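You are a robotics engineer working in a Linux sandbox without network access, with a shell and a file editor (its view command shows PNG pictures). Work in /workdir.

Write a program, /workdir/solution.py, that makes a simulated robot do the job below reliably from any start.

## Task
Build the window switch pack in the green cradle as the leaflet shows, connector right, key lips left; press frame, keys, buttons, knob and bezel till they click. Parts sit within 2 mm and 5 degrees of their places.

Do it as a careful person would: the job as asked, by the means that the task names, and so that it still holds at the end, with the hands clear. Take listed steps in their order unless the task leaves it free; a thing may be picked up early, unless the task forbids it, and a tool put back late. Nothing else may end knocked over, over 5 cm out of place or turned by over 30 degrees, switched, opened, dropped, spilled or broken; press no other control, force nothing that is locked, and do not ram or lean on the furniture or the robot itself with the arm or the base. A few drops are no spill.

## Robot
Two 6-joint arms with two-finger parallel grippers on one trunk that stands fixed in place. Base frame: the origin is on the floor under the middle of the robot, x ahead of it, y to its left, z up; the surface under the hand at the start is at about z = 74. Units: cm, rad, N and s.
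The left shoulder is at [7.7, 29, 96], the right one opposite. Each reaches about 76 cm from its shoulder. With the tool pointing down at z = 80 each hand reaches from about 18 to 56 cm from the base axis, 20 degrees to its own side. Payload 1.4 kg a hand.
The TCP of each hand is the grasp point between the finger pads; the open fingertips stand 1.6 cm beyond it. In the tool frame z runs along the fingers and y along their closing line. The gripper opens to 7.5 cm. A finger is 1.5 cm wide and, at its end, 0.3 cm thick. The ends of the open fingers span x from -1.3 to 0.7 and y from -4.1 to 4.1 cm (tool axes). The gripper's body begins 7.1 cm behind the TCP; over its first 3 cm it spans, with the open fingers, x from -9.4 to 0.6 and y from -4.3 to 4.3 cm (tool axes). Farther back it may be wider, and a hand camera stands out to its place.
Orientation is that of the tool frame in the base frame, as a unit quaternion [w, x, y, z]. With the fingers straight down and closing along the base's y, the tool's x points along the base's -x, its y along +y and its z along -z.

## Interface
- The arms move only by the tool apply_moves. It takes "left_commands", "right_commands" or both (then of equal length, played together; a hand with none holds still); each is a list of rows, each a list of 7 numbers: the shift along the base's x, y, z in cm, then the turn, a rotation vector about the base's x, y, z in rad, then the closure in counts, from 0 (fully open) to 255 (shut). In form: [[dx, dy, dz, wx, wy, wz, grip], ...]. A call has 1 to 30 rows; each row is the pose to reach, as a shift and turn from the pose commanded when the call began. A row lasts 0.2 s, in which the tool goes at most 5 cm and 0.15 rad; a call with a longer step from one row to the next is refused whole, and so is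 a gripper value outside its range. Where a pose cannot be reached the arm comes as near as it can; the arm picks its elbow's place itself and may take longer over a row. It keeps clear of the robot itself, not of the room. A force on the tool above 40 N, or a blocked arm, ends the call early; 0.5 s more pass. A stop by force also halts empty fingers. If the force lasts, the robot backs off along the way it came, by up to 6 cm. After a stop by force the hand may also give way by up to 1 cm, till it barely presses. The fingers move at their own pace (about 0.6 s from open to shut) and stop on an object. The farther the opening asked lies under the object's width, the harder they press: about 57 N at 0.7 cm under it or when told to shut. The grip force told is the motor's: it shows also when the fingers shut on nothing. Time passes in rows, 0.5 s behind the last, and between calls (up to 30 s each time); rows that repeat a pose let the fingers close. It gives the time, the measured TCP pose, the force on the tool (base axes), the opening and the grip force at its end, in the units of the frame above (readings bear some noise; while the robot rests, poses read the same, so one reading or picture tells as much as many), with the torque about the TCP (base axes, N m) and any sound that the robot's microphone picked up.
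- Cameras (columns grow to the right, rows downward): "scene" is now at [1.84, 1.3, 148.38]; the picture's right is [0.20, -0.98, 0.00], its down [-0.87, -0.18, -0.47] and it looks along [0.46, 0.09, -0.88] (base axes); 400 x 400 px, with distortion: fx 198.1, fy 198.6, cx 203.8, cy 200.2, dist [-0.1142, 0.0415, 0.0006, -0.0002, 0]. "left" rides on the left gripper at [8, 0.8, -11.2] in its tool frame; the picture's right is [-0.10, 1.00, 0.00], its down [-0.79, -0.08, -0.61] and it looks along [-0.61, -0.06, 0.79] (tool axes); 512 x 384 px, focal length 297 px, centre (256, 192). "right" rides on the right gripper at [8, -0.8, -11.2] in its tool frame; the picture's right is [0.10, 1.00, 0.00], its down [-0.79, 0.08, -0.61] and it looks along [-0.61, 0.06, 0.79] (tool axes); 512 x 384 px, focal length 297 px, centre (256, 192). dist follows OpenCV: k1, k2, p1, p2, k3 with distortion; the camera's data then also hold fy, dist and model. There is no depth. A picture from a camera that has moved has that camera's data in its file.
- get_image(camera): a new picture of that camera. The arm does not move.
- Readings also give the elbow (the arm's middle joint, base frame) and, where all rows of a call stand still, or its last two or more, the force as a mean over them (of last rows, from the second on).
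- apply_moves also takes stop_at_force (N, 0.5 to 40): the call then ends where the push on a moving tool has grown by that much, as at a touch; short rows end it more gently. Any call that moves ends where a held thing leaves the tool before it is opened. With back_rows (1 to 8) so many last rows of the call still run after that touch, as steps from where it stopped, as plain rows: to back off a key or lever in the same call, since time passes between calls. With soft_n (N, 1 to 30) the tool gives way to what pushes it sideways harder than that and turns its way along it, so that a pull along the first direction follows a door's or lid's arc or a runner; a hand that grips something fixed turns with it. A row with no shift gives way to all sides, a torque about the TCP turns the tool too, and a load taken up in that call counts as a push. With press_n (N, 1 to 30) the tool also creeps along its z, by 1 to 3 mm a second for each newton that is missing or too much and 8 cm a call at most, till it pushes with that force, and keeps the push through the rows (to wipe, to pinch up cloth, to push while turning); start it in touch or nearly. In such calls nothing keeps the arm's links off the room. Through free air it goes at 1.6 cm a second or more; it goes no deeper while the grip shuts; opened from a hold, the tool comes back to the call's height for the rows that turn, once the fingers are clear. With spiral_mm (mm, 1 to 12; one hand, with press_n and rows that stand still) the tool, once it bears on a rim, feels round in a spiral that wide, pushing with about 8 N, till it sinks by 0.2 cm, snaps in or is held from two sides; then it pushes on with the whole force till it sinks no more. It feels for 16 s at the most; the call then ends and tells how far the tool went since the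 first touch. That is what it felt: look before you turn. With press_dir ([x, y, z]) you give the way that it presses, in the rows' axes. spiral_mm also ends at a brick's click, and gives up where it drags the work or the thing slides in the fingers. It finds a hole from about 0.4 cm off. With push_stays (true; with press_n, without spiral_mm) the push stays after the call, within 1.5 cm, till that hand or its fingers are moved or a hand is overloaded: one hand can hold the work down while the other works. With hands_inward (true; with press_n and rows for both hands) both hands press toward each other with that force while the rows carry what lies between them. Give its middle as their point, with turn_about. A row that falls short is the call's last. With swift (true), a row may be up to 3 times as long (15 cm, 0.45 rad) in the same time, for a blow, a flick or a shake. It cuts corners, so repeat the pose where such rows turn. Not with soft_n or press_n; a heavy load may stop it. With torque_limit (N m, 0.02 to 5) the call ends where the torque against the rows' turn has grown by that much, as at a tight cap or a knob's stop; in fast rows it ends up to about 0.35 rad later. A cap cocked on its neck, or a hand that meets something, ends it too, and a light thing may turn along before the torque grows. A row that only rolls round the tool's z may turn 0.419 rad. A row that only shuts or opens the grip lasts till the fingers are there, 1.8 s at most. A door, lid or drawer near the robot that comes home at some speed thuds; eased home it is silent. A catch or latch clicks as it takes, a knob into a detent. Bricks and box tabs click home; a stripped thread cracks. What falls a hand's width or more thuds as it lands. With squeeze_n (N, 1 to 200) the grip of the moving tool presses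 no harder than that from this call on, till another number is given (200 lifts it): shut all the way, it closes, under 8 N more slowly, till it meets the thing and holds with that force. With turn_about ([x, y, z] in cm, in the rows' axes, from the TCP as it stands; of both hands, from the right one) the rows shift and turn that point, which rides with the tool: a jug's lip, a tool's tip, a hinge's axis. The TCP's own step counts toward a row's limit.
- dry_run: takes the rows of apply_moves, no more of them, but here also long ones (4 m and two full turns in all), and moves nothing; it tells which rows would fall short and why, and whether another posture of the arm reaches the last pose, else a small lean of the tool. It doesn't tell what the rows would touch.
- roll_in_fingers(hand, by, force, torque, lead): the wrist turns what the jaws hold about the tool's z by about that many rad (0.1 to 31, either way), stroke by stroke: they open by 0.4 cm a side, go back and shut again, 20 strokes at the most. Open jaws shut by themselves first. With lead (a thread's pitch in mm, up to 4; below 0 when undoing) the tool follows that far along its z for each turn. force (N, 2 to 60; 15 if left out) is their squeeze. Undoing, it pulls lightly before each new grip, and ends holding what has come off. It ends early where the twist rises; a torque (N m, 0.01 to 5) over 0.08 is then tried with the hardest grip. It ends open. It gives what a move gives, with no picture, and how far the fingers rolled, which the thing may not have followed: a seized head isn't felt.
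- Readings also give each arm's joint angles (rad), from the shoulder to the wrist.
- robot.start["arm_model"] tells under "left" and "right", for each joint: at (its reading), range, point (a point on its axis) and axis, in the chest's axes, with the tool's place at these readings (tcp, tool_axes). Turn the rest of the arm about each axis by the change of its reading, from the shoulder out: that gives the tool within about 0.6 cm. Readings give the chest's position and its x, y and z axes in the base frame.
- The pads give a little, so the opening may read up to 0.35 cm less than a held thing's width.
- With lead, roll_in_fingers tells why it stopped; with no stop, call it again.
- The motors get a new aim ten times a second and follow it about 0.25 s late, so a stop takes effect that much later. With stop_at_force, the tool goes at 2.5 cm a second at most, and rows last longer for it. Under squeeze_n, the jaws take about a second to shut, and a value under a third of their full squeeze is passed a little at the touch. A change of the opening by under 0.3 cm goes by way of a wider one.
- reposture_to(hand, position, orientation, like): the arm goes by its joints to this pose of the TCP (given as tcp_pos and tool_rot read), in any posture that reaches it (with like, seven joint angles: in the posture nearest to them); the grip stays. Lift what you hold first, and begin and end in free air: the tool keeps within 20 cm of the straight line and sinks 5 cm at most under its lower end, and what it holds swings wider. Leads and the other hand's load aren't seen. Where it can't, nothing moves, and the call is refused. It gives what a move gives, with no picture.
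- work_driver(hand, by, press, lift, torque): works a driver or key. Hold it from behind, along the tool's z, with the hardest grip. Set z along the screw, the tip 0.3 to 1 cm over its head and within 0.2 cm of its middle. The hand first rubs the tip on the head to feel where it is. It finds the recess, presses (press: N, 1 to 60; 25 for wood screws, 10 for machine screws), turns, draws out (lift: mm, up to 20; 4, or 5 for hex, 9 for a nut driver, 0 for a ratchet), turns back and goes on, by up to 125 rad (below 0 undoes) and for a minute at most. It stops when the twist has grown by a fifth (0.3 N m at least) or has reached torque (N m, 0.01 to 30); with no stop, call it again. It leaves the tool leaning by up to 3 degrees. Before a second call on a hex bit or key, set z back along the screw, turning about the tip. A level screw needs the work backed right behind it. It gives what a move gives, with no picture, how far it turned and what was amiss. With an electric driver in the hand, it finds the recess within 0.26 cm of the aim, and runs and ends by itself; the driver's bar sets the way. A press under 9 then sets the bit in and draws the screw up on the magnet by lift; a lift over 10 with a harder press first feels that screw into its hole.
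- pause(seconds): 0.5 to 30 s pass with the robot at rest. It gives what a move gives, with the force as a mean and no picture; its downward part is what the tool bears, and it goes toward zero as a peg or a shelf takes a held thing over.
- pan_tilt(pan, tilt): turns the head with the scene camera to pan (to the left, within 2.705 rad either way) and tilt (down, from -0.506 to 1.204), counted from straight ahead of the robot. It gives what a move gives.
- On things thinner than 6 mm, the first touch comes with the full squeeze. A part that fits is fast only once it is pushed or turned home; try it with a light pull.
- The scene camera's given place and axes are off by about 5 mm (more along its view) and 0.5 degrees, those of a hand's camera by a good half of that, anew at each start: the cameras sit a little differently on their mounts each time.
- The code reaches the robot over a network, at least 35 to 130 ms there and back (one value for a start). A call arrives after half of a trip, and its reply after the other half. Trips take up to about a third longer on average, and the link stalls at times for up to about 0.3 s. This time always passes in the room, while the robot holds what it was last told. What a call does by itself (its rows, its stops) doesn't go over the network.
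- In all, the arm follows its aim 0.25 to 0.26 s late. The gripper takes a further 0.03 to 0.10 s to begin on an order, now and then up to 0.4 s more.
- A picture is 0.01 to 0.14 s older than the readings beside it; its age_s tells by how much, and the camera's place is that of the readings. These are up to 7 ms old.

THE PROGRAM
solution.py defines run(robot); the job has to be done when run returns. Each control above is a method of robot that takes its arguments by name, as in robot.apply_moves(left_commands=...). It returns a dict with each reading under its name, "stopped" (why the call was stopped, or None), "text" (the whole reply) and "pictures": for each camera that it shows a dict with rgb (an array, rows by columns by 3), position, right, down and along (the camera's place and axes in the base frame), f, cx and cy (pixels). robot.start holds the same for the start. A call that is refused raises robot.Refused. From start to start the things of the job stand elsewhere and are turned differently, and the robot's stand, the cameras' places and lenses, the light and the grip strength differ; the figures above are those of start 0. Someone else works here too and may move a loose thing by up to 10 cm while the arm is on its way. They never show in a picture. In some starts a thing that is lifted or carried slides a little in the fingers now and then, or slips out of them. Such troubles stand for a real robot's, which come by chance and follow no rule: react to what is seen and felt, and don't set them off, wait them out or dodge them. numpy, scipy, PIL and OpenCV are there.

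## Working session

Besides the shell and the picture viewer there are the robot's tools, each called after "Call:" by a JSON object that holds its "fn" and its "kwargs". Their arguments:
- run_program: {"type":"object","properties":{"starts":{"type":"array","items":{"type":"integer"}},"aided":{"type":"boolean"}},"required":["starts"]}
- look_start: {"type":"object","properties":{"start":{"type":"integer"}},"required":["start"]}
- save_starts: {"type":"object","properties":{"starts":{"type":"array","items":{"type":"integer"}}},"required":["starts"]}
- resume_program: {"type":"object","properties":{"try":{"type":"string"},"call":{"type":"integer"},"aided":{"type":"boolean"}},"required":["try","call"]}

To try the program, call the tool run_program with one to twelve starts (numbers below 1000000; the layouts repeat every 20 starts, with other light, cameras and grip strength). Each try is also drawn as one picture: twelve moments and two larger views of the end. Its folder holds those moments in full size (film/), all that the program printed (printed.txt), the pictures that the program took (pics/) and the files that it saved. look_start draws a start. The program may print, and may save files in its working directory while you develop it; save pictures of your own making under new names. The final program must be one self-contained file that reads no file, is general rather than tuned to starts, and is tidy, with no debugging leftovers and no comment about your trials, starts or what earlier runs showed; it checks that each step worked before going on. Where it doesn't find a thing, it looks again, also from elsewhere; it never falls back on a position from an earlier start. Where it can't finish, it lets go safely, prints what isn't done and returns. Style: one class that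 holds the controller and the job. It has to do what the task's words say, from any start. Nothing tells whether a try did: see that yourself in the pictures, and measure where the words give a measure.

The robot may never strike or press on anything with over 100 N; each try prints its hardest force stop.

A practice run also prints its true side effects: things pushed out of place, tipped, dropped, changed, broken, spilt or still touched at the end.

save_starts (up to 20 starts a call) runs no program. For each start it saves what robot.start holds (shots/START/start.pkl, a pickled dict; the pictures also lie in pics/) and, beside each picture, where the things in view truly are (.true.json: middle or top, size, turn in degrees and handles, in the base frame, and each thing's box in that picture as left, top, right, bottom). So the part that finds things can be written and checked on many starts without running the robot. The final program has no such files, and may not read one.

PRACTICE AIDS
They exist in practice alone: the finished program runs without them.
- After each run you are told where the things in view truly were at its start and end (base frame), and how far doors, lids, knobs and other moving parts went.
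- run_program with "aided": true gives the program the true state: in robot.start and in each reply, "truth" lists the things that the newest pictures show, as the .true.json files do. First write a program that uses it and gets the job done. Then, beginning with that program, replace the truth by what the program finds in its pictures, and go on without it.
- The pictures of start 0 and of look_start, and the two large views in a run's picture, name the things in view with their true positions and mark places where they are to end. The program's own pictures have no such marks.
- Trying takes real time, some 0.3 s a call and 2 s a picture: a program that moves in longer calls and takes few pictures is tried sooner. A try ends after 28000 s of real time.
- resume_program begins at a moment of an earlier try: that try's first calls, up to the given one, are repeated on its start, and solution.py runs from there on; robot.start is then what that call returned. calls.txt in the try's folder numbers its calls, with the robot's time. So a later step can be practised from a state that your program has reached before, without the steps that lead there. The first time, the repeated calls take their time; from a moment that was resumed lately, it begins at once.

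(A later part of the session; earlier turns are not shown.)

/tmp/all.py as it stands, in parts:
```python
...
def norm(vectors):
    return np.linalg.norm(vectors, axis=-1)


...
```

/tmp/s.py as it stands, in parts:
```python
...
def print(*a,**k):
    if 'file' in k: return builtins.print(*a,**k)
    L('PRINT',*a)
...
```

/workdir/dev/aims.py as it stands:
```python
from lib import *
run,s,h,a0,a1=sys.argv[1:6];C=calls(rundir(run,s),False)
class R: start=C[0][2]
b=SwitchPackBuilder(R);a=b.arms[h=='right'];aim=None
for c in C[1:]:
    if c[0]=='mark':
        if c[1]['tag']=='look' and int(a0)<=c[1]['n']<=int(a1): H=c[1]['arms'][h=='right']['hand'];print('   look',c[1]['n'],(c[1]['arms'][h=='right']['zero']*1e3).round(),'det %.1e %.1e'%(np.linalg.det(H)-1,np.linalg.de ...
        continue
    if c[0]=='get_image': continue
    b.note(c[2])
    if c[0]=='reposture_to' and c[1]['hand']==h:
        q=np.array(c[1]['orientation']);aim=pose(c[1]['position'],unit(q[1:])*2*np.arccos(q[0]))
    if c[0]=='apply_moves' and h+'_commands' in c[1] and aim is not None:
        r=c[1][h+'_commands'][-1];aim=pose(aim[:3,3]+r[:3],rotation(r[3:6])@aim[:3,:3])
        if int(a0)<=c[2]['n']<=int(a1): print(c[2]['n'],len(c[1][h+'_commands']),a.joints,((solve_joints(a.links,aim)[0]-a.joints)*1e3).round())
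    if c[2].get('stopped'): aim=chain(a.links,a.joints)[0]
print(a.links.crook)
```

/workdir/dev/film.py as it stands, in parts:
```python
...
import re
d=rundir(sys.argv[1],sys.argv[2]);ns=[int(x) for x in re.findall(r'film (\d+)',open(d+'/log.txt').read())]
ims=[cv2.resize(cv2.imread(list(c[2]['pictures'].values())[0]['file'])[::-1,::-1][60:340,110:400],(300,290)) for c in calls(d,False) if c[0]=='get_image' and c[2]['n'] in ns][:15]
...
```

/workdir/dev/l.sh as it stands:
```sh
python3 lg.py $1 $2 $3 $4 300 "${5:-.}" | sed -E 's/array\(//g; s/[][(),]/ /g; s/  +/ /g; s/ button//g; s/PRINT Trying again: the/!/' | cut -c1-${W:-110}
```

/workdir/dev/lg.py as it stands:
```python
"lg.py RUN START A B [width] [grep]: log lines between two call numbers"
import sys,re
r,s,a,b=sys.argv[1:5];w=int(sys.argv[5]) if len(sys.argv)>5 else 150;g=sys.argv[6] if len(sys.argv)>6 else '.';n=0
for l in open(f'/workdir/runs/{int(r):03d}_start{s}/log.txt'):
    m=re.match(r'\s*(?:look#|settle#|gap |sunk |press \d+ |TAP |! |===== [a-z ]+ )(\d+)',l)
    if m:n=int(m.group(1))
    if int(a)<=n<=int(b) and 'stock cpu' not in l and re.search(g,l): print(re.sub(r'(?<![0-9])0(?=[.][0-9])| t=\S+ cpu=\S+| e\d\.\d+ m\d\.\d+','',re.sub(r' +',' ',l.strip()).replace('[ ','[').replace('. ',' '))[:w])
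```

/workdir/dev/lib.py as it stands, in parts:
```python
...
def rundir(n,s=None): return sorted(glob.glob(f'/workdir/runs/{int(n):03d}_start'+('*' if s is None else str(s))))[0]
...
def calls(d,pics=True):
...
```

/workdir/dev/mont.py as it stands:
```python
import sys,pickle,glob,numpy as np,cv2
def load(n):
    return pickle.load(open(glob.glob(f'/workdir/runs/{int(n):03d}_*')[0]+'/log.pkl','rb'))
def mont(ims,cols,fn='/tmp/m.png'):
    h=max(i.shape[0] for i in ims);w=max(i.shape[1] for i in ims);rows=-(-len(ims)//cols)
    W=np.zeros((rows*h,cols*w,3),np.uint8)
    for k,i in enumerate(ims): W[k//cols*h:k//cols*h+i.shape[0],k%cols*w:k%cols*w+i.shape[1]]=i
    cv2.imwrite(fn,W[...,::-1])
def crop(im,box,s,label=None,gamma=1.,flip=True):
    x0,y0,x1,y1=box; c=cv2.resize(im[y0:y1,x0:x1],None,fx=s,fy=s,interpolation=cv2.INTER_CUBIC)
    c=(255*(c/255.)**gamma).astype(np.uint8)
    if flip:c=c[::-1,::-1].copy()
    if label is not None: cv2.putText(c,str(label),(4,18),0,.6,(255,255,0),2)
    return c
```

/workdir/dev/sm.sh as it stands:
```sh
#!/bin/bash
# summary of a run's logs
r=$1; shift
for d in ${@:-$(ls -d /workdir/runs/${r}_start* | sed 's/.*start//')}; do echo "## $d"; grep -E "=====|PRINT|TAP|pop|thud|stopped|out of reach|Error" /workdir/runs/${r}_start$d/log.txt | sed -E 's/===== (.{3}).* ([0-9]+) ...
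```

Call:
{"fn": "run_program", "kwargs": {"starts": [42,43,44,45,46,47,54,55,56,57,58,59], "aided": true}}

```text
start 42: the program ran to its end; ended at 1445 s after 672 calls; force stops 5, the hardest at 40 N; side effects: wp rocker is still touched; picture: runs/027_start42/film.png
truly, at the start (base frame, cm): dark grey housing middle [47.3, 36.5, 74.9], turned -57.0 degrees; green circuit board middle [38.3, 32.9, 75.4], turned -46.0 degrees; silicone key pad middle [31.5, 27.4, 75.5], turned -44.0 degrees; orange pusher middle [62.0, 24.9, 75.0], turned -109.0 degrees; orange pusher middle [50.0, -9.8, 75.0], turned -106.0 degrees; orange pusher middle [37.7, 18.3, 75.0], turned -86.0 degrees; orange pusher middle [47.8, 2.6, 75.0], turned -30.0 degrees; white guide frame middle [23.8, 19.1, 75.3], turned -35.0 degrees; silver window key middle [53.8, 1.5, 74.9], turned 57.0 degrees; silver window key middle [67.1, 8.3, 74.9], turned -42.0 degrees; black window key middle [58.4, 3.3, 74.9], turned -49.0 degrees; black window key middle [64.3, -1.3, 74.9], turned -29.0 degrees; red push button middle [58.9, 21.7, 74.7], turned -109.0 degrees; blue push button middle [35.3, 16.3, 74.7], turned 158.0 degrees; green push button middle [43.6, 19.9, 74.7], turned 177.0 degrees; black mirror knob middle [38.1, 6.9, 75.0], turned 44.0 degrees
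truly, at the end (base frame, cm): dark grey housing middle [53.8, 18.2, 75.7], turned -45.0 degrees; white guide frame middle [53.3, 18.7, 76.7], turned -45.0 degrees; silver window key middle [52.6, 21.2, 77.5], turned -44.0 degrees; silver window key middle [24.2, 44.0, 99.7], turned 41.0 degrees; black window key middle [58.4, 3.3, 74.9], turned -49.0 degrees; black window key middle [64.3, -1.3, 74.9], turned -29.0 degrees; blue push button middle [40.8, 10.2, 74.7], turned 176.0 degrees; black mirror knob middle [38.1, 6.9, 75.0], turned 44.0 degrees; grey trim bezel middle [70.3, 16.2, 74.7], turned -51.0 degrees; grey tray middle [17.2, 49.0, 75.1], turned -45.0 degrees; door middle [22.8, -72.3, 99.9], turned to 0.0 degrees (shut 0.0, open 100.0)
truly, parts that move: door turns from 0 (shut) to 100 (open) degrees: 0 at the start, 0 to 0 on the way, 0 at the end
9 2 0

start 43: the program ran to its end; ended at 1192 s after 617 calls; force stops 0; side effects: none; picture: runs/027_start43/film.png
truly, at the start (base frame, cm): dark grey housing middle [37.3, 32.9, 74.9], turned -42.0 degrees; green circuit board middle [29.5, 28.3, 75.2], turned -45.0 degrees; silicone key pad middle [25.8, 19.8, 75.5], turned -43.0 degrees; orange pusher middle [41.4, 45.5, 75.0], turned -30.0 degrees; orange pusher middle [34.6, 15.6, 75.0], turned -57.0 degrees; orange pusher middle [50.9, 17.4, 75.0], turned 76.0 degrees; orange pusher middle [44.9, -10.6, 75.0], turned -147.0 degrees; white guide frame middle [34.3, -0.9, 74.7], turned 115.0 degrees; silver window key middle [54.9, -2.5, 74.9], turned -64.0 degrees; silver window key middle [48.4, -3.2, 74.9], turned -60.0 degrees; black window key middle [52.5, 2.0, 74.9], turned -90.0 degrees; black window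 key middle [55.3, -9.9, 74.9], turned -174.0 degrees; blue push button middle [25.5, 4.9, 74.7], turned 43.0 degrees; green push button middle [58.7, -4.2, 74.7], turned 150.0 degrees; black mirror knob middle [44.8, -19.0, 75.0], turned 99.0 degrees; grey trim bezel middle [62.1, 7.5, 74.7], turned -49.0 degrees
truly, at the end (base frame, cm): white guide frame middle [46.3, 11.6, 76.7], turned -45.0 degrees; silver window key middle [43.9, 12.3, 77.5], turned -46.0 degrees; silver window key middle [45.6, 14.0, 77.5], turned -45.0 degrees; black window key middle [48.5, 11.1, 77.5], turned -45.0 degrees; black window key middle [46.8, 9.4, 77.5], turned -45.0 degrees; blue push button middle [51.3, 8.3, 77.5], turned -45.0 degrees; green push button middle [49.6, 6.7, 77.5], turned 45.0 degrees; black mirror knob middle [43.1, 16.6, 77.7], turned 49.0 degrees; grey trim bezel middle [46.3, 11.6, 76.8], turned 135.0 degrees; grey tray middle [10.1, 41.9, 75.1], turned -45.0 degrees; door middle [15.7, -79.3, 99.9], turned to 0.0 degrees (shut 0.0, open 100.0)
truly, parts that move: door turns from 0 (shut) to 100 (open) degrees: 0 at the start, 0 to 0 on the way, 0 at the end
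17 10 0

start 44: the program ran to its end; ended at 1453 s after 800 calls; force stops 0; side effects: none; picture: runs/027_start44/film.png
truly, at the start (base frame, cm): dark grey housing middle [54.1, 28.2, 74.9], turned -41.0 degrees; green circuit board middle [39.9, 27.6, 75.4], turned -58.0 degrees; silicone key pad middle [33.6, 22.7, 75.5], turned -44.0 degrees; orange pusher middle [41.3, 16.1, 75.0], turned 131.0 degrees; orange pusher middle [64.5, -2.2, 75.0], turned 17.0 degrees; orange pusher middle [61.2, 20.4, 75.0], turned 144.0 degrees; orange pusher middle [40.5, 6.4, 75.0], turned -173.0 degrees; white guide frame middle [27.9, 15.2, 75.7], turned -49.0 degrees; silver window key middle [62.3, 2.6, 74.9], turned -24.0 degrees; silver window key middle [59.5, -9.7, 74.9], turned -66.0 degrees; black window key middle [55.1, -4.1, 74.9], turned -53.0 degrees; red push button middle [50.6, -6.8, 74.7], turned -166.0 degrees; blue push button middle [48.6, 39.8, 74.7], turned -4.0 degrees; green push button middle [49.7, -15.1, 74.7], turned 56.0 degrees; black mirror knob middle [38.9, 0.3, 75.0], turned 25.0 degrees; grey trim bezel middle [72.4, 4.4, 74.7], turned 128.0 degrees
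truly, at the end (base frame, cm): white guide frame middle [53.4, 11.6, 76.7], turned -45.0 degrees; silver window key middle [52.7, 14.1, 77.5], turned -45.0 degrees; silver window key middle [51.0, 12.4, 77.5], turned -45.0 degrees; black window key middle [55.6, 11.1, 77.5], turned -45.0 degrees; black window key middle [53.9, 9.4, 77.5], turned -45.0 degrees; red push button middle [48.4, 14.9, 77.5], turned 45.0 degrees; blue push button middle [58.3, 8.4, 77.5], turned -135.0 degrees; green push button middle [56.7, 6.7, 77.5], turned -45.0 degrees; black mirror knob middle [50.1, 16.6, 77.7], turned -25.0 degrees; grey trim bezel middle [53.4, 11.6, 76.8], turned -45.0 degrees; grey tray middle [17.2, 41.9, 75.1], turned -45.0 degrees; door middle [22.8, -79.3, 99.9], turned to 0.0 degrees (shut 0.0, open 100.0)
truly, parts that move: door turns from 0 (shut) to 100 (open) degrees: 0 at the start, 0 to 0 on the way, 0 at the end
17 10 0

start 45: the program ran to its end; ended at 1116 s after 651 calls; force stops 0; side effects: none; picture: runs/027_start45/film.png
truly, at the start (base frame, cm): dark grey housing middle [58.4, -10.4, 74.9], turned -93.0 degrees; green circuit board middle [49.4, -8.9, 75.4], turned -89.0 degrees; silicone key pad middle [41.0, -7.9, 75.5], turned -92.0 degrees; orange pusher middle [35.0, -31.5, 75.0], turned 131.0 degrees; orange pusher middle [39.6, -48.3, 75.0], turned 170.0 degrees; orange pusher middle [31.6, -42.1, 75.0], turned -176.0 degrees; orange pusher middle [32.6, -18.4, 75.0], turned -22.0 degrees; white guide frame middle [33.7, -8.0, 75.7], turned -84.0 degrees; silver window key middle [50.5, -42.9, 74.9], turned 47.0 degrees; silver window key middle [59.5, -54.5, 74.9], turned 167.0 degrees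; black window key middle [55.0, -48.9, 74.9], turned -96.0 degrees; black window key middle [37.7, -52.3, 74.9], turned 149.0 degrees; red push button middle [28.4, -19.4, 74.7], turned -6.0 degrees; blue push button middle [31.8, -29.8, 74.7], turned 95.0 degrees; green push button middle [64.9, -15.1, 74.7], turned -131.0 degrees; black mirror knob middle [36.2, -25.0, 75.0], turned -32.0 degrees
truly, at the end (base frame, cm): dark grey housing middle [51.0, -30.2, 75.7], turned -90.0 degrees; white guide frame middle [51.0, -29.5, 76.7], turned -90.0 degrees; silver window key middle [52.2, -27.2, 77.5], turned -90.0 degrees; silver window key middle [49.8, -27.2, 77.5], turned -90.0 degrees; black window key middle [49.8, -31.4, 77.5], turned -90.0 degrees; black window key middle [52.2, -31.4, 77.5], turned -91.0 degrees; red push button middle [49.8, -23.7, 77.5], turned -90.0 degrees; blue push button middle [52.2, -35.3, 77.5], turned -90.0 degrees; green push button middle [49.8, -35.3, 77.5], turned 90.0 degrees; black mirror knob middle [52.2, -23.7, 77.7], turned -149.0 degrees; grey trim bezel middle [51.0, -29.5, 76.8], turned 90.0 degrees; grey tray middle [46.8, 17.5, 75.1], turned -90.0 degrees
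17 10 0

start 46: the program ran to its end; ended at 1228 s after 675 calls; force stops 0; side effects: none; picture: runs/027_start46/film.png
truly, at the start (base frame, cm): dark grey housing middle [47.1, 27.9, 74.9], turned -62.0 degrees; green circuit board middle [32.7, 26.9, 75.4], turned -61.0 degrees; silicone key pad middle [26.0, 22.3, 75.5], turned -46.0 degrees; orange pusher middle [56.0, -8.6, 75.0], turned -147.0 degrees; orange pusher middle [47.3, -8.9, 75.0], turned 93.0 degrees; orange pusher middle [33.0, 3.0, 75.0], turned 29.0 degrees; orange pusher middle [50.2, -10.8, 75.0], turned -85.0 degrees; white guide frame middle [44.0, 5.2, 75.6], turned 120.0 degrees; silver window key middle [57.6, 2.5, 74.9], turned -21.0 degrees; silver window key middle [59.2, 11.2, 74.9], turned -66.0 degrees; black window key middle [50.9, -5.1, 74.9], turned -52.0 degrees; black window key middle [39.9, -4.0, 74.9], turned -62.0 degrees; red push button middle [60.7, -2.3, 74.7], turned -6.0 degrees; blue push button middle [30.2, 0.9, 74.7], turned -85.0 degrees; green push button middle [30.4, 8.0, 74.7], turned 156.0 degrees; black mirror knob middle [54.8, -16.1, 75.0], turned -32.0 degrees
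truly, at the end (base frame, cm): dark grey housing middle [46.8, 11.1, 75.7], turned -45.0 degrees; white guide frame middle [46.3, 11.6, 76.7], turned -45.0 degrees; silver window key middle [43.9, 12.3, 77.5], turned -44.0 degrees; silver window key middle [45.6, 14.0, 77.5], turned -45.0 degrees; black window key middle [46.9, 9.4, 77.5], turned -44.0 degrees; black window key middle [48.5, 11.1, 77.5], turned -45.0 degrees; red push button middle [41.4, 14.8, 77.5], turned -135.0 degrees; blue push button middle [51.3, 8.4, 77.5], turned -135.0 degrees; green push button middle [49.6, 6.7, 77.5], turned 136.0 degrees; black mirror knob middle [43.1, 16.5, 77.7], turned -39.0 degrees; grey trim bezel middle [46.3, 11.6, 76.8], turned -45.0 degrees; grey tray middle [10.1, 41.9, 75.1], turned -45.0 degrees; door middle [15.7, -79.3, 99.9], turned to 0.0 degrees (shut 0.0, open 100.0)
truly, parts that move: door turns from 0 (shut) to 100 (open) degrees: 0 at the start, 0 to 0 on the way, 0 at the end
17 10 0

start 47: the program ran to its end; ended at 1643 s after 1013 calls; force stops 0; side effects: none; picture: runs/027_start47/film.png
truly, at the start (base frame, cm): dark grey housing middle [64.5, 9.3, 74.9], turned 86.0 degrees; green circuit board middle [56.0, 11.3, 75.4], turned -90.0 degrees; silicone key pad middle [49.2, 10.9, 75.5], turned -96.0 degrees; orange pusher middle [43.5, -24.6, 75.0], turned 47.0 degrees; orange pusher middle [45.0, 1.0, 75.0], turned 149.0 degrees; orange pusher middle [55.1, 20.6, 75.0], turned -96.0 degrees; orange pusher middle [49.8, 20.2, 75.0], turned -94.0 degrees; white guide frame middle [37.7, 10.5, 75.7], turned -93.0 degrees; silver window key middle [59.9, -24.8, 74.9], turned -108.0 degrees; silver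 window key middle [57.7, -30.7, 74.9], turned -131.0 degrees; black window key middle [49.2, -24.0, 74.9], turned -97.0 degrees; red push button middle [67.6, -6.5, 74.7], turned -76.0 degrees; blue push button middle [36.4, 0.7, 74.7], turned -82.0 degrees; green push button middle [31.5, 13.0, 74.7], turned -40.0 degrees; black mirror knob middle [36.8, -22.5, 75.0], turned -77.0 degrees; grey trim bezel middle [65.8, -19.6, 74.7], turned 90.0 degrees
truly, at the end (base frame, cm): dark grey housing middle [56.0, -10.2, 75.7], turned -90.0 degrees; white guide frame middle [56.0, -9.5, 76.7], turned -90.0 degrees; silver window key middle [54.8, -7.3, 77.5], turned -90.0 degrees; silver window key middle [57.2, -7.3, 77.5], turned -89.0 degrees; black window key middle [57.2, -11.5, 77.5], turned -90.0 degrees; black window key middle [54.8, -11.5, 77.5], turned -90.0 degrees; red push button middle [54.8, -3.7, 77.5], turned 179.0 degrees; blue push button middle [57.2, -15.3, 77.5], turned -180.0 degrees; green push button middle [54.8, -15.3, 77.5], turned -180.0 degrees; black mirror knob middle [57.2, -3.7, 77.7], turned 174.0 degrees; grey trim bezel middle [56.0, -9.5, 76.8], turned -90.0 degrees; grey tray middle [51.8, 37.5, 75.1], turned -90.0 degrees
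17 10 0

start 54: the program ran to its end; ended at 1211 s after 646 calls; force stops 0; side effects: none; picture: runs/027_start54/film.png
truly, at the start (base frame, cm): dark grey housing middle [43.4, 28.3, 74.9], turned -38.0 degrees; green circuit board middle [32.7, 26.4, 75.4], turned -46.0 degrees; silicone key pad middle [27.0, 20.5, 75.5], turned -48.0 degrees; orange pusher middle [38.7, -2.8, 75.0], turned 38.0 degrees; orange pusher middle [35.2, -10.3, 75.0], turned 128.0 degrees; orange pusher middle [45.4, 1.2, 75.0], turned -5.0 degrees; white guide frame middle [21.2, 14.9, 75.7], turned -55.0 degrees; silver window key middle [58.2, 4.2, 74.9], turned -40.0 degrees; silver window key middle [60.6, -19.0, 74.9], turned -158.0 degrees; black window key middle [42.7, -7.5, 74.9], turned -32.0 degrees; black window key middle [63.1, -9.5, 74.9], turned 121.0 degrees; red push button middle [39.0, -13.8, 74.7], turned -28.0 degrees; blue push button middle [53.5, 1.4, 74.7], turned 28.0 degrees; green push button middle [47.7, -6.3, 74.7], turned 86.0 degrees; black mirror knob middle [31.9, 5.3, 75.0], turned 121.0 degrees; grey trim bezel middle [61.7, 11.5, 74.7], turned -45.0 degrees
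truly, at the end (base frame, cm): dark grey housing middle [46.8, 11.2, 75.7], turned -45.0 degrees; white guide frame middle [46.3, 11.7, 76.7], turned -45.0 degrees; silver window key middle [45.6, 14.1, 77.5], turned -46.0 degrees; silver window key middle [43.9, 12.4, 77.5], turned -46.0 degrees; black window key middle [48.5, 11.1, 77.5], turned -45.0 degrees; black window key middle [46.8, 9.5, 77.5], turned -45.0 degrees; red push button middle [41.3, 14.9, 77.5], turned -135.0 degrees; blue push button middle [51.2, 8.4, 77.5], turned -45.0 degrees; green push button middle [49.5, 6.7, 77.5], turned 45.0 degrees; black mirror knob middle [43.0, 16.6, 77.7], turned 52.0 degrees; grey trim bezel middle [46.3, 11.7, 76.8], turned 135.0 degrees; grey tray middle [10.1, 41.9, 75.1], turned -45.0 degrees; door middle [15.7, -79.3, 99.9], turned to 0.0 degrees (shut 0.0, open 100.0); leaflet middle [61.9, 36.6, 87.3], turned -34.0 degrees
truly, parts that move: door turns from 0 (shut) to 100 (open) degrees: 0 at the start, 0 to 0 on the way, 0 at the end
17 10 0

start 55: the program ran to its end; ended at 1260 s after 673 calls; force stops 0; side effects: none; picture: runs/027_start55/film.png
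truly, at the start (base frame, cm): dark grey housing middle [43.4, 38.8, 74.9], turned 118.0 degrees; green circuit board middle [38.7, 25.1, 75.4], turned -41.0 degrees; silicone key pad middle [31.6, 22.7, 75.2], turned -43.0 degrees; orange pusher middle [36.3, 2.6, 75.0], turned 149.0 degrees; orange pusher middle [56.3, 22.1, 75.0], turned -43.0 degrees; orange pusher middle [47.2, 9.6, 75.0], turned 75.0 degrees; white guide frame middle [26.8, 16.1, 75.7], turned -42.0 degrees; silver window key middle [64.4, -1.8, 74.9], turned -22.0 degrees; black window key middle [56.9, -0.4, 74.9], turned 119.0 degrees; black window key middle [58.8, -7.5, 74.9], turned -37.0 degrees; red push button middle [43.8, -0.8, 74.7], turned -130.0 degrees; blue push button middle [60.4, 25.0, 74.7], turned -110.0 degrees; green push button middle [46.8, -12.9, 74.7], turned -67.0 degrees; black mirror knob middle [47.2, -5.4, 75.0], turned 167.0 degrees; grey trim bezel middle [71.0, 3.3, 74.7], turned -44.0 degrees; door middle [22.8, -79.3, 99.9], turned to 0.0 degrees (shut 0.0, open 100.0)
truly, at the end (base frame, cm): white guide frame middle [53.4, 11.6, 76.7], turned -45.0 degrees; silver window key middle [52.6, 14.1, 77.5], turned -45.0 degrees; silver window key middle [50.9, 12.3, 77.5], turned -45.0 degrees; black window key middle [53.9, 9.4, 77.5], turned -45.0 degrees; black window key middle [55.6, 11.1, 77.5], turned -44.0 degrees; red push button middle [48.4, 14.8, 77.5], turned 135.0 degrees; blue push button middle [58.4, 8.4, 77.5], turned -135.0 degrees; green push button middle [56.7, 6.7, 77.5], turned -135.0 degrees; black mirror knob middle [50.1, 16.6, 77.7], turned 109.0 degrees; grey trim bezel middle [53.4, 11.6, 76.8], turned 135.0 degrees; grey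 tray middle [17.2, 41.9, 75.1], turned -45.0 degrees; door middle [22.8, -79.3, 99.9], turned to 0.0 degrees (shut 0.0, open 100.0)
truly, parts that move: door turns from 0 (shut) to 100 (open) degrees: 0 at the start, 0 to 0 on the way, 0 at the end
17 10 0

start 56: the program ran to its end; ended at 1266 s after 778 calls; force stops 0; side effects: none; picture: runs/027_start56/film.png
truly, at the start (base frame, cm): dark grey housing middle [39.4, 31.5, 74.9], turned -49.0 degrees; green circuit board middle [31.1, 30.0, 75.2], turned -45.0 degrees; silicone key pad middle [27.5, 21.6, 75.5], turned -39.0 degrees; orange pusher middle [59.6, -8.9, 75.0], turned 104.0 degrees; orange pusher middle [29.6, 4.1, 75.0], turned -130.0 degrees; orange pusher middle [37.2, 17.8, 75.0], turned 15.0 degrees; white guide frame middle [20.7, 16.5, 75.7], turned -49.0 degrees; silver window key middle [56.4, 1.3, 74.9], turned -18.0 degrees; silver window key middle [64.7, 3.6, 74.9], turned -53.0 degrees; black window key middle [50.9, -6.6, 74.9], turned -59.0 degrees; black window key middle [60.3, -2.4, 74.9], turned -30.0 degrees; red push button middle [34.0, 12.7, 74.7], turned -140.0 degrees; blue push button middle [46.4, -5.5, 74.7], turned 14.0 degrees; green push button middle [55.1, -3.3, 74.7], turned -173.0 degrees; black mirror knob middle [39.9, -4.0, 75.0], turned 74.0 degrees; grey trim bezel middle [60.2, 14.3, 74.7], turned -42.0 degrees
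truly, at the end (base frame, cm): dark grey housing middle [46.8, 11.1, 75.7], turned -45.0 degrees; white guide frame middle [46.3, 11.6, 76.7], turned -45.0 degrees; silver window key middle [45.6, 14.1, 77.5], turned -46.0 degrees; silver window key middle [43.9, 12.4, 77.5], turned -46.0 degrees; black window key middle [48.5, 11.1, 77.5], turned -47.0 degrees; black window key middle [46.8, 9.4, 77.5], turned -45.0 degrees; red push button middle [41.4, 14.9, 77.5], turned 135.0 degrees; blue push button middle [51.3, 8.4, 77.5], turned -45.0 degrees; green push button middle [49.6, 6.7, 77.5], turned 45.0 degrees; black mirror knob middle [43.1, 16.6, 77.7], turned 42.0 degrees; grey trim bezel middle [46.3, 11.6, 76.8], turned 135.0 degrees; grey tray middle [10.1, 41.9, 75.1], turned -45.0 degrees; door middle [15.7, -79.3, 99.9], turned to 0.0 degrees (shut 0.0, open 100.0); leaflet middle [62.6, 35.2, 87.3], turned -51.0 degrees
truly, parts that move: door turns from 0 (shut) to 100 (open) degrees: 0 at the start, 0 to 0 on the way, 0 at the end
17 11 1

start 57: the program ran to its end; ended at 1171 s after 653 calls; force stops 0; side effects: none; picture: runs/027_start57/film.png
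truly, at the start (base frame, cm): dark grey housing middle [42.5, 31.2, 74.9], turned -50.0 degrees; green circuit board middle [35.2, 22.2, 75.4], turned -50.0 degrees; silicone key pad middle [30.4, 14.3, 75.3], turned -44.0 degrees; orange pusher middle [36.3, -5.5, 75.0], turned -118.0 degrees; orange pusher middle [53.3, 22.0, 75.0], turned -81.0 degrees; orange pusher middle [56.0, -9.0, 75.0], turned -168.0 degrees; orange pusher middle [31.4, 2.5, 75.0], turned 32.0 degrees; white guide frame middle [23.8, 10.0, 75.7], turned -43.0 degrees; silver window key middle [65.6, 0.7, 74.9], turned 69.0 degrees; silver window key middle [66.1, -9.1, 74.9], turned 118.0 degrees; black window key middle [47.9, -10.0, 74.9], turned 179.0 degrees; black window key middle [59.6, -13.1, 74.9], turned -102.0 degrees; red push button middle [39.0, -1.6, 74.7], turned -121.0 degrees; blue push button middle [39.6, -7.5, 74.7], turned 130.0 degrees; green push button middle [48.1, 21.0, 74.7], turned 69.0 degrees; black mirror knob middle [45.9, -15.5, 75.0], turned -7.0 degrees
truly, at the end (base frame, cm): dark grey housing middle [50.4, 7.6, 75.7], turned -45.0 degrees; white guide frame middle [49.9, 8.1, 76.7], turned -45.0 degrees; silver window key middle [47.4, 8.8, 77.5], turned -45.0 degrees; silver window key middle [49.1, 10.5, 77.5], turned -45.0 degrees; black window key middle [52.1, 7.6, 77.5], turned -45.0 degrees; black window key middle [50.4, 5.9, 77.5], turned -44.0 degrees; red push button middle [44.9, 11.3, 77.5], turned 135.0 degrees; blue push button middle [54.8, 4.9, 77.5], turned 45.0 degrees; green push button middle [53.1, 3.2, 77.5], turned -44.0 degrees; black mirror knob middle [46.6, 13.0, 77.7], turned -62.0 degrees; grey trim bezel middle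 [49.9, 8.1, 76.8], turned -45.0 degrees; grey tray middle [13.6, 38.4, 75.1], turned -45.0 degrees; door middle [19.2, -82.9, 99.9], turned to 0.0 degrees (shut 0.0, open 100.0)
truly, parts that move: door turns from 0 (shut) to 100 (open) degrees: 0 at the start, 0 to 0 on the way, 0 at the end
17 10 0

start 58: the program ran to its end; ended at 1257 s after 762 calls; force stops 0; side effects: none; picture: runs/027_start58/film.png
truly, at the start (base frame, cm): dark grey housing middle [41.8, 32.4, 74.9], turned -53.0 degrees; green circuit board middle [32.2, 25.7, 75.4], turned -40.0 degrees; silicone key pad middle [27.5, 18.2, 75.3], turned -44.0 degrees; orange pusher middle [61.0, -8.5, 75.0], turned 20.0 degrees; orange pusher middle [41.3, -7.8, 75.0], turned -62.0 degrees; orange pusher middle [51.4, 25.3, 75.0], turned -126.0 degrees; orange pusher middle [26.1, -1.9, 75.0], turned 136.0 degrees; white guide frame middle [25.0, 10.9, 75.6], turned -45.0 degrees; silver window key middle [54.4, 2.2, 74.9], turned -24.0 degrees; silver window key middle [67.7, 4.0, 74.9], turned -46.0 degrees; black window key middle [51.8, -2.1, 74.9], turned -69.0 degrees; black window key middle [56.4, -7.8, 74.9], turned -29.0 degrees; red push button middle [61.3, -12.5, 74.7], turned -1.0 degrees; blue push button middle [47.5, 2.0, 74.7], turned 173.0 degrees; green push button middle [33.6, -7.9, 74.7], turned -57.0 degrees; black mirror knob middle [48.4, -7.8, 75.0], turned 163.0 degrees
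truly, at the end (base frame, cm): dark grey housing middle [46.8, 11.1, 75.7], turned -45.0 degrees; white guide frame middle [46.3, 11.6, 76.7], turned -45.0 degrees; silver window key middle [45.6, 14.1, 77.5], turned -46.0 degrees; silver window key middle [43.9, 12.4, 77.5], turned -44.0 degrees; black window key middle [48.5, 11.1, 77.5], turned -45.0 degrees; black window key middle [46.8, 9.4, 77.5], turned -45.0 degrees; red push button middle [41.3, 14.9, 77.5], turned -45.0 degrees; blue push button middle [51.3, 8.4, 77.5], turned 45.0 degrees; green push button middle [49.6, 6.7, 77.5], turned -135.0 degrees; black mirror knob middle [43.0, 16.6, 77.7], turned 135.0 degrees; grey trim bezel middle [46.3, 11.6, 76.8], turned 135.0 degrees; grey tray middle [10.1, 41.9, 75.1], turned -45.0 degrees; door middle [15.7, -79.3, 99.9], turned to 0.0 degrees (shut 0.0, open 100.0)
truly, parts that move: door turns from 0 (shut) to 100 (open) degrees: 0 at the start, 0 to 0 on the way, 0 at the end
17 10 0

start 59: the program ran to its end; ended at 1249 s after 685 calls; force stops 0; side effects: none; picture: runs/027_start59/film.png
truly, at the start (base frame, cm): dark grey housing middle [44.7, 30.5, 74.9], turned -45.0 degrees; green circuit board middle [34.5, 30.3, 74.1], turned -46.0 degrees; silicone key pad middle [24.6, 20.9, 75.5], turned -43.0 degrees; orange pusher middle [53.0, 18.5, 75.0], turned 51.0 degrees; orange pusher middle [47.6, -3.3, 75.0], turned 118.0 degrees; orange pusher middle [43.4, 21.5, 75.0], turned 108.0 degrees; orange pusher middle [53.7, -2.5, 75.0], turned -153.0 degrees; white guide frame middle [26.3, 6.2, 75.3], turned -47.0 degrees; silver window key middle [58.6, 3.7, 74.9], turned -38.0 degrees; silver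 window key middle [56.4, 7.3, 74.9], turned -45.0 degrees; black window key middle [52.4, 1.4, 74.9], turned -171.0 degrees; black window key middle [56.8, -5.8, 74.9], turned -94.0 degrees; red push button middle [63.2, 0.1, 74.7], turned 34.0 degrees; blue push button middle [32.7, -2.1, 74.7], turned 108.0 degrees; green push button middle [46.4, -8.4, 74.7], turned -18.0 degrees; black mirror knob middle [34.2, 14.0, 75.0], turned 40.0 degrees
truly, at the end (base frame, cm): white guide frame middle [46.3, 11.7, 76.7], turned -45.0 degrees; silver window key middle [43.8, 12.4, 77.5], turned -47.0 degrees; silver window key middle [45.5, 14.1, 77.5], turned -47.0 degrees; black window key middle [48.5, 11.1, 77.5], turned -46.0 degrees; black window key middle [46.8, 9.4, 77.5], turned -46.0 degrees; red push button middle [41.3, 14.9, 77.5], turned -45.0 degrees; blue push button middle [51.2, 8.4, 77.5], turned 45.0 degrees; green push button middle [49.5, 6.7, 77.5], turned -135.0 degrees; black mirror knob middle [43.0, 16.6, 77.7], turned -19.0 degrees; grey trim bezel middle [46.3, 11.7, 76.8], turned -46.0 degrees; grey tray middle [10.1, 41.9, 75.1], turned -45.0 degrees; door middle [15.7, -79.3, 99.9], turned to 0.0 degrees (shut 0.0, open 100.0)
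truly, parts that move: door turns from 0 (shut) to 100 (open) degrees: 0 at the start, 0 to 0 on the way, 0 at the end
17 10 0
```

```bash
cd /workdir/dev; bash sm.sh 027 | sed -E 's/ (hou|boa|pad|fra|pus|sil|bla|red|kno|gre|blu|bez)[0-9]+( (hou|boa|pad|fra|pus|sil|bla|red|kno|gre|blu|bez)[0-9]+)* ((hou|boa|pad|fra|pus|sil|bla|red|kno|gre|blu|bez)[0-9]+)/ \4/g' | paste - - | cut -c1-900
```

```text
## 42	hou25 sil349  ! 354 apply_moves {'stops so far': '1, the hardest at 40 N', 'stopped ! left arm stopped short: stopped in row 4 (left hand): the force on t sil399  ! 404 apply_moves {'stops so far': '2, the hardest at 40 N', 'stopped ! left arm stopped short: stopped in row 1 (left hand): the force on t  ! 406 apply_moves {'stops so far': '3, the hardest at 40 N', 'stopped  ! 409 apply_moves {'stops so far': '4, the hardest at 40 N', 'stopped ! left arm stopped short: stopped in row 5 (left hand): the force on t  ! 411 apply_moves {'stops so far': '5, the hardest at 40 N', 'stopped 6x ! no silver key is to be seen. ! Giving up: the silver key could not be built in. Not done: silver ke 
## 43	hou25 bez552 ! The switch pack is built. 
## 44	hou25 bez710 ! bezel has slid in the fingers. ! The switch pack is built. 
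## 45	hou24 bez583 ! The switch pack is built. 
## 46	hou25 bez619 ! The switch pack is built. 
## 47	hou24 bez973 ! The switch pack is built. 
## 54	hou25 ! housing has slid in the fingers. bez590 ! The switch pack is built. 
## 55	hou25 gre520  ! 569 apply_moves {'stops so far': 1, 'stopped': 'stopped in row 8 (r TAP574 bez619 ! The switch pack is built. 
## 56	hou25 bla494  ! 537 apply_moves {'heard': 'pop'} TAP540 TAP549 TAP558 bez725 ! The switch pack is built. 
## 57	hou24 bez604 ! The switch pack is built. 
## 58	hou25 bez705 ! The switch pack is built. 
## 59	hou25 blu575 ! blue button has slid in the fingers. bez638 ! The switch pack is built. 
```

```bash
cd /workdir/dev && W=230 sh l.sh 27 42 349 416 | grep -v "^ *view" | cut -c1-200 | head -44; python3 aims.py 27 42 left 352 355
```

```text
look#349 l .8 .3 .6 0 .1 -0 r -.7 .7 0 0 .2 -.1 *cra.93 *pus.85
seat 0 -.2 0 -.6 1.2 .4 .85 54.1 16.4 77.0 135.0 0 76.0 78.0 
===== silver key 349 628.2
plan silver key@ 17.2 2.5 -.1 5/4 s.96x68 'left' 35 2.7 False 
plan silver key@ 12.4 -11.8 0 96/2 s.00x0 'left' 24 2.1 False 
look#352 l .5 6.8 1.2 -0 .4 -.1 *sil.80
! 354 apply_moves {'stops so far': '1 the hardest at 40 N' 'stopped': 'stopped in row 4 left hand : the force on the tool passed its limit at 40 N the readings are from after the stop ; the commanded 
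! left arm stopped short: stopped in row 4 left hand : the force on the tool passed its limit at 40 N the readings are from after the stop ; the commanded pose is now the measured one.
! 355 pause {'stops so far': '1 the hardest at 40 N'}
plan silver key@ 17.2 2.5 -.1 5/4 s.00x0 'left' 35 2.7 False 
plan silver key@ 12.5 -11.7 0 102/2 s.80x77 'right' 34 2.4 True 
! 356 apply_moves {'stops so far': '1 the hardest at 40 N'}
! 357 reposture_to {'stops so far': '1 the hardest at 40 N'}
! 358 apply_moves {'stops so far': '1 the hardest at 40 N'}
! 359 apply_moves {'stops so far': '1 the hardest at 40 N'}
! 360 reposture_to {'stops so far': '1 the hardest at 40 N'}
! 361 apply_moves {'stops so far': '1 the hardest at 40 N'}
look#362 r -.5 .3 -.3 0 .2 -0 *sil.84
! 363 apply_moves {'stops so far': '1 the hardest at 40 N'}
settle#363 -2 .2 -1.7 .8
! 364 apply_moves {'stops so far': '1 the hardest at 40 N'}
settle#364 -1.8 -.1 -1.2 .7
! 365 apply_moves {'stops so far': '1 the hardest at 40 N'}
gap 365 1.76 1.88 .3 0 -.7 0 -.1 0 
look#366 r -.5 .8 .2 -.1 .3 -.1 *sil.98 held -.3 .2 1.5 .9 -.4 -.7 
! 367 apply_moves {'stops so far': '1 the hardest at 40 N'}
! 368 apply_moves {'stops so far': '1 the hardest at 40 N'}
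look#369 r .1 .3 -.3 -.1 0 -.1 *sil1.00 held .9 .3 .9 1 -.2 -.9 
! 370 apply_moves {'stops so far': '1 the hardest at 40 N'}
! 371 apply_moves {'stops so far': '1 the hardest at 40 N'}
! 372 apply_moves {'stops so far': '1 the hardest at 40 N'}
! 373 apply_moves {'stops so far': '1 the hardest at 40 N'}
look#374 r .8 .5 .2 -.1 .1 -.1 *sil.78
plan silver key@ 17.2 2.6 -.1 4/4 s.00x0 'left' 35 2.8 False 
plan silver key@ 2.5 -20.8 -0 76/0 s.78x67 'left' 20 .6 False 
! 375 apply_moves {'stops so far': '1 the hardest at 40 N'}
! 376 apply_moves {'stops so far': '1 the hardest at 40 N'}
look#377 l -.6 .5 -0 .1 .1 -0 *sil.83
! 378 apply_moves {'stops so far': '1 the hardest at 40 N'}
settle#378 -.8 .8 -.2 .5
! 379 apply_moves {'stops so far': '1 the hardest at 40 N'}
settle#379 -1.1 .6 -.7 .5
! 380 apply_moves {'stops so far': '1 the hardest at 40 N'}
gap 380 1.76 1.88 .3 0 -1 0 -0 0 
   look 352 [ 1.  4.  1. 70. 46. 44.] det 1.8e-15 1.1e-15 []
353 6 [0.6  1.27 0.46 1.16 1.98 1.57] [ -6. 104. -43. 110. -13. -12.]
354 4 [0.6  1.26 0.49 1.14 1.99 1.56] [ -8.   7. -30.  50.  -5.  -9.]
0.24001602641077213
```

```bash
cd /workdir/dev && sed -i 's/| sed -E/| grep -v -E "so far.: [^,]*(, the hardest at [0-9]+ N.)?}$" | sed -E/' l.sh; cat > fo.py <<'E'
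"fo.py RUN START arm A B: forces, tcp"
from lib import *
run,s,arm,a,b=sys.argv[1:6]
for c in calls(rundir(run,s),False)[1:]:
    if c[0] in('apply_moves','reposture_to','pause') and int(a)<=c[2]['n']<=int(b):
        r=c[2];rows=c[1].get(arm+'_commands')
        print(r['n'],c[0][:5],rows and (len(rows),np.round(rows[-1][:3],1).tolist()),r[arm+'_tcp_pos'],np.round(r[arm+'_ft_force']).tolist(),r[arm+'_joint angles'][1:4:2],r[arm+'_finger_gap'],(r['stopped'] or '')[:18])
E
python3 fo.py 27 42 left 350 356; python3 fo.py 27 42 left 400 413;  W=150 sh l.sh 27 42 399 420 'look|plan|gap|PRINT'; python3 show.py 27 42 352:xx 402:xx
```

```text
350 apply None [53.92, 16.06, 82.58] [0.0, 0.0, -2.0] [0.784, 1.361] 2.07 
351 apply (26, [-1.5, -15.5, -3.6]) [52.68, 0.69, 79.29] [6.0, -6.0, -1.0] [1.25, 0.588] 3.67 
353 apply (6, [-0.4, 0.5, -3.4]) [55.44, -1.11, 82.27] [-32.0, 22.0, 9.0] [1.267, 0.463] 3.71 
354 apply (4, [2.5, -1.2, 4.8]) [55.59, -1.01, 81.94] [5.0, -4.0, -1.0] [1.262, 0.49] 3.67 stopped in row 4 (
355 pause None [56.15, -1.37, 83.19] [5.0, -4.0, -0.0] [1.243, 0.487] 3.67 
356 apply (3, [0.3, -0.3, 0.2]) [56.3, -1.62, 83.43] [-1.0, 0.0, -2.0] [1.236, 0.497] 3.67 
400 apply None [52.66, 21.27, 83.07] [0.0, -0.0, -2.0] [0.681, 1.522] 2.76 
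401 apply (19, [12.9, -12.9, -6.5]) [66.49, 8.32, 78.59] [-7.0, 3.0, 0.0] [1.328, 0.572] 3.65 
403 apply (6, [1.2, -0.5, 1.3]) [67.82, 7.87, 80.38] [-33.0, 10.0, 4.0] [1.339, 0.51] 3.65 
404 apply (8, [-0.7, 0.3, -3.0]) [66.13, 8.45, 77.04] [-6.0, 2.0, -0.0] [1.375, 0.527] 3.65 stopped in row 1 (
405 pause None [66.7, 8.28, 77.42] [9.0, -2.0, -2.0] [1.379, 0.517] 3.65 
406 apply (13, [0.2, -0.3, 10.1]) [65.51, 8.66, 79.32] [2.0, -0.0, 1.0] [1.342, 0.49] 3.65 stopped in row 6 (
407 apply (3, [0.2, -0.3, 0.2]) [66.41, 8.29, 80.0] [-2.0, 0.0, -1.0] [1.34, 0.49] 3.65 
408 repos None [66.37, 8.4, 79.57] [-3.0, 1.0, -0.0] [1.34, 0.508] 3.65 
409 apply (16, [-0.1, 0.5, -1.6]) [63.48, 9.31, 80.0] [4.0, -1.0, -0.0] [1.297, 0.527] 3.65 stopped in row 5 (
410 pause None [64.0, 9.13, 79.99] [8.0, -2.0, -2.0] [1.306, 0.518] 3.65 
411 apply (9, [0.3, -0.4, 6.8]) [62.72, 9.47, 82.41] [6.0, -2.0, -1.0] [1.255, 0.51] 3.65 stopped in row 7 (
412 apply (3, [0.2, -0.3, 0.1]) [63.43, 9.2, 83.0] [-3.0, 1.0, -1.0] [1.26, 0.487] 3.65 
413 repos None [63.39, 9.27, 82.62] [-4.0, 2.0, 0.0] [1.264, 0.494] 3.65 
plan silver key@ 17.2 2.6 -.1 4/4 s.00x0 'left' 35 2.7 False 
look#402 l 6.5 -2.5 -3.4 -.1 .2 .1 *sil.78
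! left arm stopped short: stopped in row 1 left hand : the force on the tool passed its limit at 40 N the readings are from after the stop ; the comma
plan silver key@ 17.2 2.5 -.1 4/3 s.78x66 'left' 40 3.5 False 
! left arm stopped short: stopped in row 5 left hand : the force on the tool passed its limit at 40 N the readings are from after the stop ; the comma
plan silver key@ 17.2 2.5 -.1 4/3 s.78x66 'left' 40 3.5 False 
look#415 l .1 -.1 .6 -0 .1 .1 cra.05 bez.07 bla.00 bla.04 *sil.02 hou.00 fra.10
look#418 l 2.3 .1 .7 0 .4 0 
look#420 l -1 1.4 1.1 -0 .1 -.1 cra.52 hou.54 fra.50
```

View /tmp/m.png

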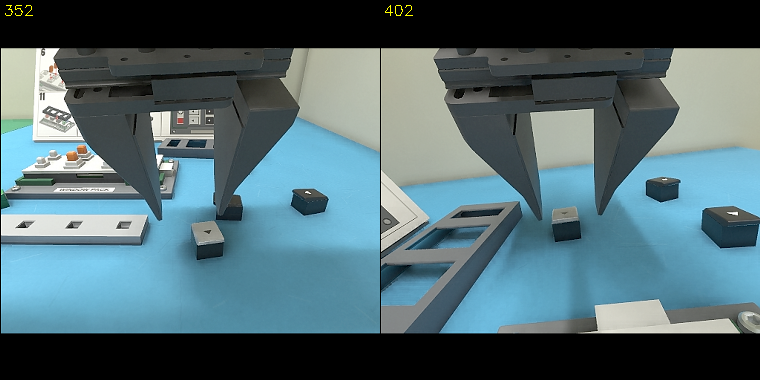

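```bash
cd /workdir/dev && cat aims.py | head -20; cat > t2.py <<'E'
from lib import *
C=calls(rundir(27,42),False)
for c in C[1:]:
    if c[0]=='apply_moves' and c[2]['n'] in(353,354,403,404): print(c[2]['n'],np.array(c[1]['left_commands'])[:,:6].round(2).tolist()[::2],c[2]['time'])
    if c[0]=='mark' and c[1]['tag']=='look' and c[1]['n'] in (352,402): a=c[1]['arms'][0];print({k:np.round(v,3).tolist() for k,v in a.items() if k in('zero','joints','aim','drag')},a['hand'][:3,3])
E
python3 t2.py
```

```text
from lib import *
run,s,h,a0,a1=sys.argv[1:6];C=calls(rundir(run,s),False)
class R: start=C[0][2]
b=SwitchPackBuilder(R);a=b.arms[h=='right'];aim=None
for c in C[1:]:
    if c[0]=='mark':
        if c[1]['tag']=='look' and int(a0)<=c[1]['n']<=int(a1): H=c[1]['arms'][h=='right']['hand'];print('   look',c[1]['n'],(c[1]['arms'][h=='right']['zero']*1e3).round(),'det %.1e %.1e'%(np.linalg.det(H)-1,np.linalg.det(c[1]['bench'])-1),['%s %.0e'%(t['kind'][:3],np.linalg.det(t['pose'])-1) for t in c[1]['things'] if abs(np.linalg.det(t['pose'])-1)>1e-6])
        continue
    if c[0]=='get_image': continue
    b.note(c[2])
    if c[0]=='reposture_to' and c[1]['hand']==h:
        q=np.array(c[1]['orientation']);aim=pose(c[1]['position'],unit(q[1:])*2*np.arccos(q[0]))
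    if c[0]=='apply_moves' and h+'_commands' in c[1] and aim is not None:
        r=c[1][h+'_commands'][-1];aim=pose(aim[:3,3]+r[:3],rotation(r[3:6])@aim[:3,:3])
        if int(a0)<=c[2]['n']<=int(a1): print(c[2]['n'],len(c[1][h+'_commands']),a.joints,((solve_joints(a.links,aim)[0]-a.joints)*1e3).round())
    if c[2].get('stopped'): aim=chain(a.links,a.joints)[0]
print(a.links.crook)
{'zero': [0.001, 0.004, 0.001, 0.07, 0.046, 0.044], 'joints': [0.598, 1.244, 0.605, 1.158, 1.951, 1.451]} [51.55  2.48 78.52]
353 [[-0.62, 0.39, -2.73, 0.03, 0.04, 0.02], [-0.38, 0.41, -3.22, 0.02, 0.05, 0.07], [-0.41, 0.51, -3.44, 0.02, 0.05, 0.1]] 643.8
354 [[1.45, -0.89, 2.37, -0.04, -0.08, 0.0], [2.05, -0.31, 4.6, -0.04, -0.1, -0.03]] 646.2
{'zero': [0.001, 0.005, -0.0, 0.071, 0.046, 0.044], 'joints': [0.315, 1.325, 0.577, 0.581, 1.355, -0.403]} [64.6   9.33 77.22]
403 [[-0.24, -0.1, -0.86, 0.0, 0.03, -0.01], [0.25, -0.26, -0.54, -0.01, 0.02, -0.01], [1.15, -0.47, 1.28, -0.03, -0.02, -0.01]] 743.9
404 [[-0.2, 0.09, -0.83, -0.0, 0.0, -0.0], [-0.28, 0.19, -1.72, 0.02, 0.02, 0.0], [-0.55, 0.29, -2.6, 0.03, 0.03, 0.0], [-0.69, 0.28, -2.97, 0.04, 0.03, -0.0]] 744.6
```

```bash
cd /workdir/dev && python3 aims.py 27 42 left 350 351; python3 aims.py 27 42 left 401 403; cat > t2.py <<'E'
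from lib import *
C=calls(rundir(27,42),False)
for c in C[1:]:
    if c[0]=='apply_moves' and c[2]['n'] in(351,353): print({k:v for k,v in c[2].items() if not k.startswith(('right','chest','head','pict','text','truth','left_t','left_f','left_g'))});print(np.array(c[1]['left_commands'])[-7:,:3].round(1).tolist())
import collections
D=collections.defaultdict(list)
for d in glob.glob('/workdir/runs/02[47]_start*'):
    for c in calls(d,False)[1:]:
        if c[0]=='apply_moves':
            for h in('left','right'):
                if h+'_commands' in c[1]:
                    r=c[2];D[round((r[h+'_joint angles'][3]-.24)*20)/20].append(norm(np.array(r[h+'_ft_force'])))
for k in sorted(D)[:11]: print(k,len(D[k]),np.percentile(D[k],[50,90,100]).round())
E
python3 t2.py
```

```text
351 26 [0.6  1.25 0.59 1.17 1.95 1.45] [  4. -25.  -5.  -0.  11.   8.]
0.24001602641077213
401 19 [ 0.31  1.33  0.57  0.58  1.35 -0.4 ] [  3.  -8.  28. -17.   7.  13.]
   look 402 [ 1.  5. -0. 71. 46. 44.] det 2.2e-15 1.1e-15 []
403 6 [ 0.31  1.34  0.51  0.57  1.34 -0.4 ] [  2.  53. -90.  69.  -4.   9.]
0.24001602641077213
{'stopped': None, 'time': 641.3, 'left_mean force': [6.94, -4.72, -0.94], 'left_joint angles': [0.599, 1.25, 0.0, 0.588, 1.166, 1.951, 1.452], 'left_elbow': [28.31, 14.71, 104.3], "left joints allow a turn about the tool's z of": [0.175, -0.524], 'n': 351}
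[[-2.1, -15.1, -1.8], [-2.1, -15.0, -3.9], [-1.4, -15.6, -1.9], [-1.4, -15.6, -2.8], [-1.5, -15.5, -3.6], [-1.5, -15.5, -3.6], [-1.5, -15.5, -3.6]]
{'stopped': None, 'time': 643.8, 'left_joint angles': [0.604, 1.267, 0.0, 0.463, 1.162, 1.976, 1.573], 'left_elbow': [28.39, 14.49, 103.91], "left joints allow a turn about the tool's z of": [0.0, -0.349], 'n': 353}
[[-0.6, 0.4, -2.7], [-0.3, 0.3, -3.0], [-0.4, 0.4, -3.2], [-0.4, 0.5, -3.4], [-0.4, 0.5, -3.4], [-0.4, 0.5, -3.4]]
0.15 1 [5. 5. 5.]
0.2 1 [39. 39. 39.]
0.25 7 [ 3. 18. 35.]
0.3 4 [ 6.  9. 10.]
0.35 21 [ 4.  9. 10.]
0.4 28 [ 4.  8. 10.]
0.45 61 [ 3.  9. 10.]
0.5 83 [ 6.  9. 11.]
0.55 123 [ 5.  9. 10.]
0.6 134 [ 5.  9. 11.]
0.65 167 [3. 8. 9.]
```

```bash
cd /workdir/dev && cat > t2.py <<'E'
from lib import *
import re
for d in sorted(glob.glob('/workdir/runs/0[12][0-9]_start*')):
    if d[14:17]<'017': continue
    try: C=calls(d,False);log=open(d+'/log.txt').read()
    except Exception: continue
    taps=[int(x) for x in re.findall(r'TAP (\d+)',log)];out=[]
    for c in C[1:]:
        if c[0]=='apply_moves':
            for h in('left','right'):
                r=c[2]
                if h+'_commands' in c[1] and r[h+'_joint angles'][3]<.24+.36: out.append(f"{r['n']}{'T'*any(0<r['n']-t<12 for t in taps)}:{r[h+'_joint angles'][3]-.24:.2f}/{norm(np.array(r[h+'_ft_force'])):.0f}"[:])
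    if out: print(d[14:],' '.join(out).replace('0.','.')[:230])
E
python3 t2.py
```

```text
017_start0 149:.34/2
020_start0 24T:.33/9 26T:.29/8 27T:.30/2 28T:.31/3 36T:.35/9 38T:.35/10
021_start7 21:.30/5
023_start17 326:.29/1 330:.34/4 331:.35/5 332:.35/4 333:.36/5
023_start18 344:.33/9 345:.36/4 348:.33/3
023_start2 446:.30/1 447:.29/7 448:.30/5 449:.29/8 451:.31/3
023_start7 532:.34/8
024_start29 280:.16/5
024_start31 577T:.33/10 579T:.29/10 580T:.28/2 599:.35/2
025_start2 270:.21/1 272:.16/14 273:.17/5 274:.18/4 275:.16/11 276:.20/5 277:.22/1 278:.22/5 279:.23/1 280:.23/5 281:.13/5 381:.35/4 383:.24/1 386:.27/8 387:.24/6 389:.25/2 392:.26/2 393:.28/8 395:.24/3 397:.25/14 398:.24/8 400:.23/2 402:.29
025_start3 234:.29/4
026_start10 51:.23/8 52:.10/1 53:.12/2 164:.20/5 165:.14/3 166:.21/3
026_start11 46:.12/3 47:.18/5 48:.18/4 96:.35/3 97:.19/5 98:.18/3 99:.21/3 117:.19/5 272:.17/2 273:.20/2 274:.17/1 649:.34/9
026_start12 319:.07/2 323:.06/2 327:.26/1 329:.25/2 331:.10/2 333:.22/7 335:.11/4 337:.23/6 339:.11/2 341:.20/2 343:.12/3 344:.20/4
026_start13 338:.31/3
026_start9 396:.14/5
027_start42 351:.35/9 353:.22/39 354:.25/7 356:.26/2 401:.33/8 403:.27/35 404:.29/7 406:.25/2 407:.25/2 409:.29/4 411:.27/6 412:.25/3
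027_start55 347:.35/7 348:.35/4
027_start57 336:.36/4 337:.35/3 339:.34/3
```

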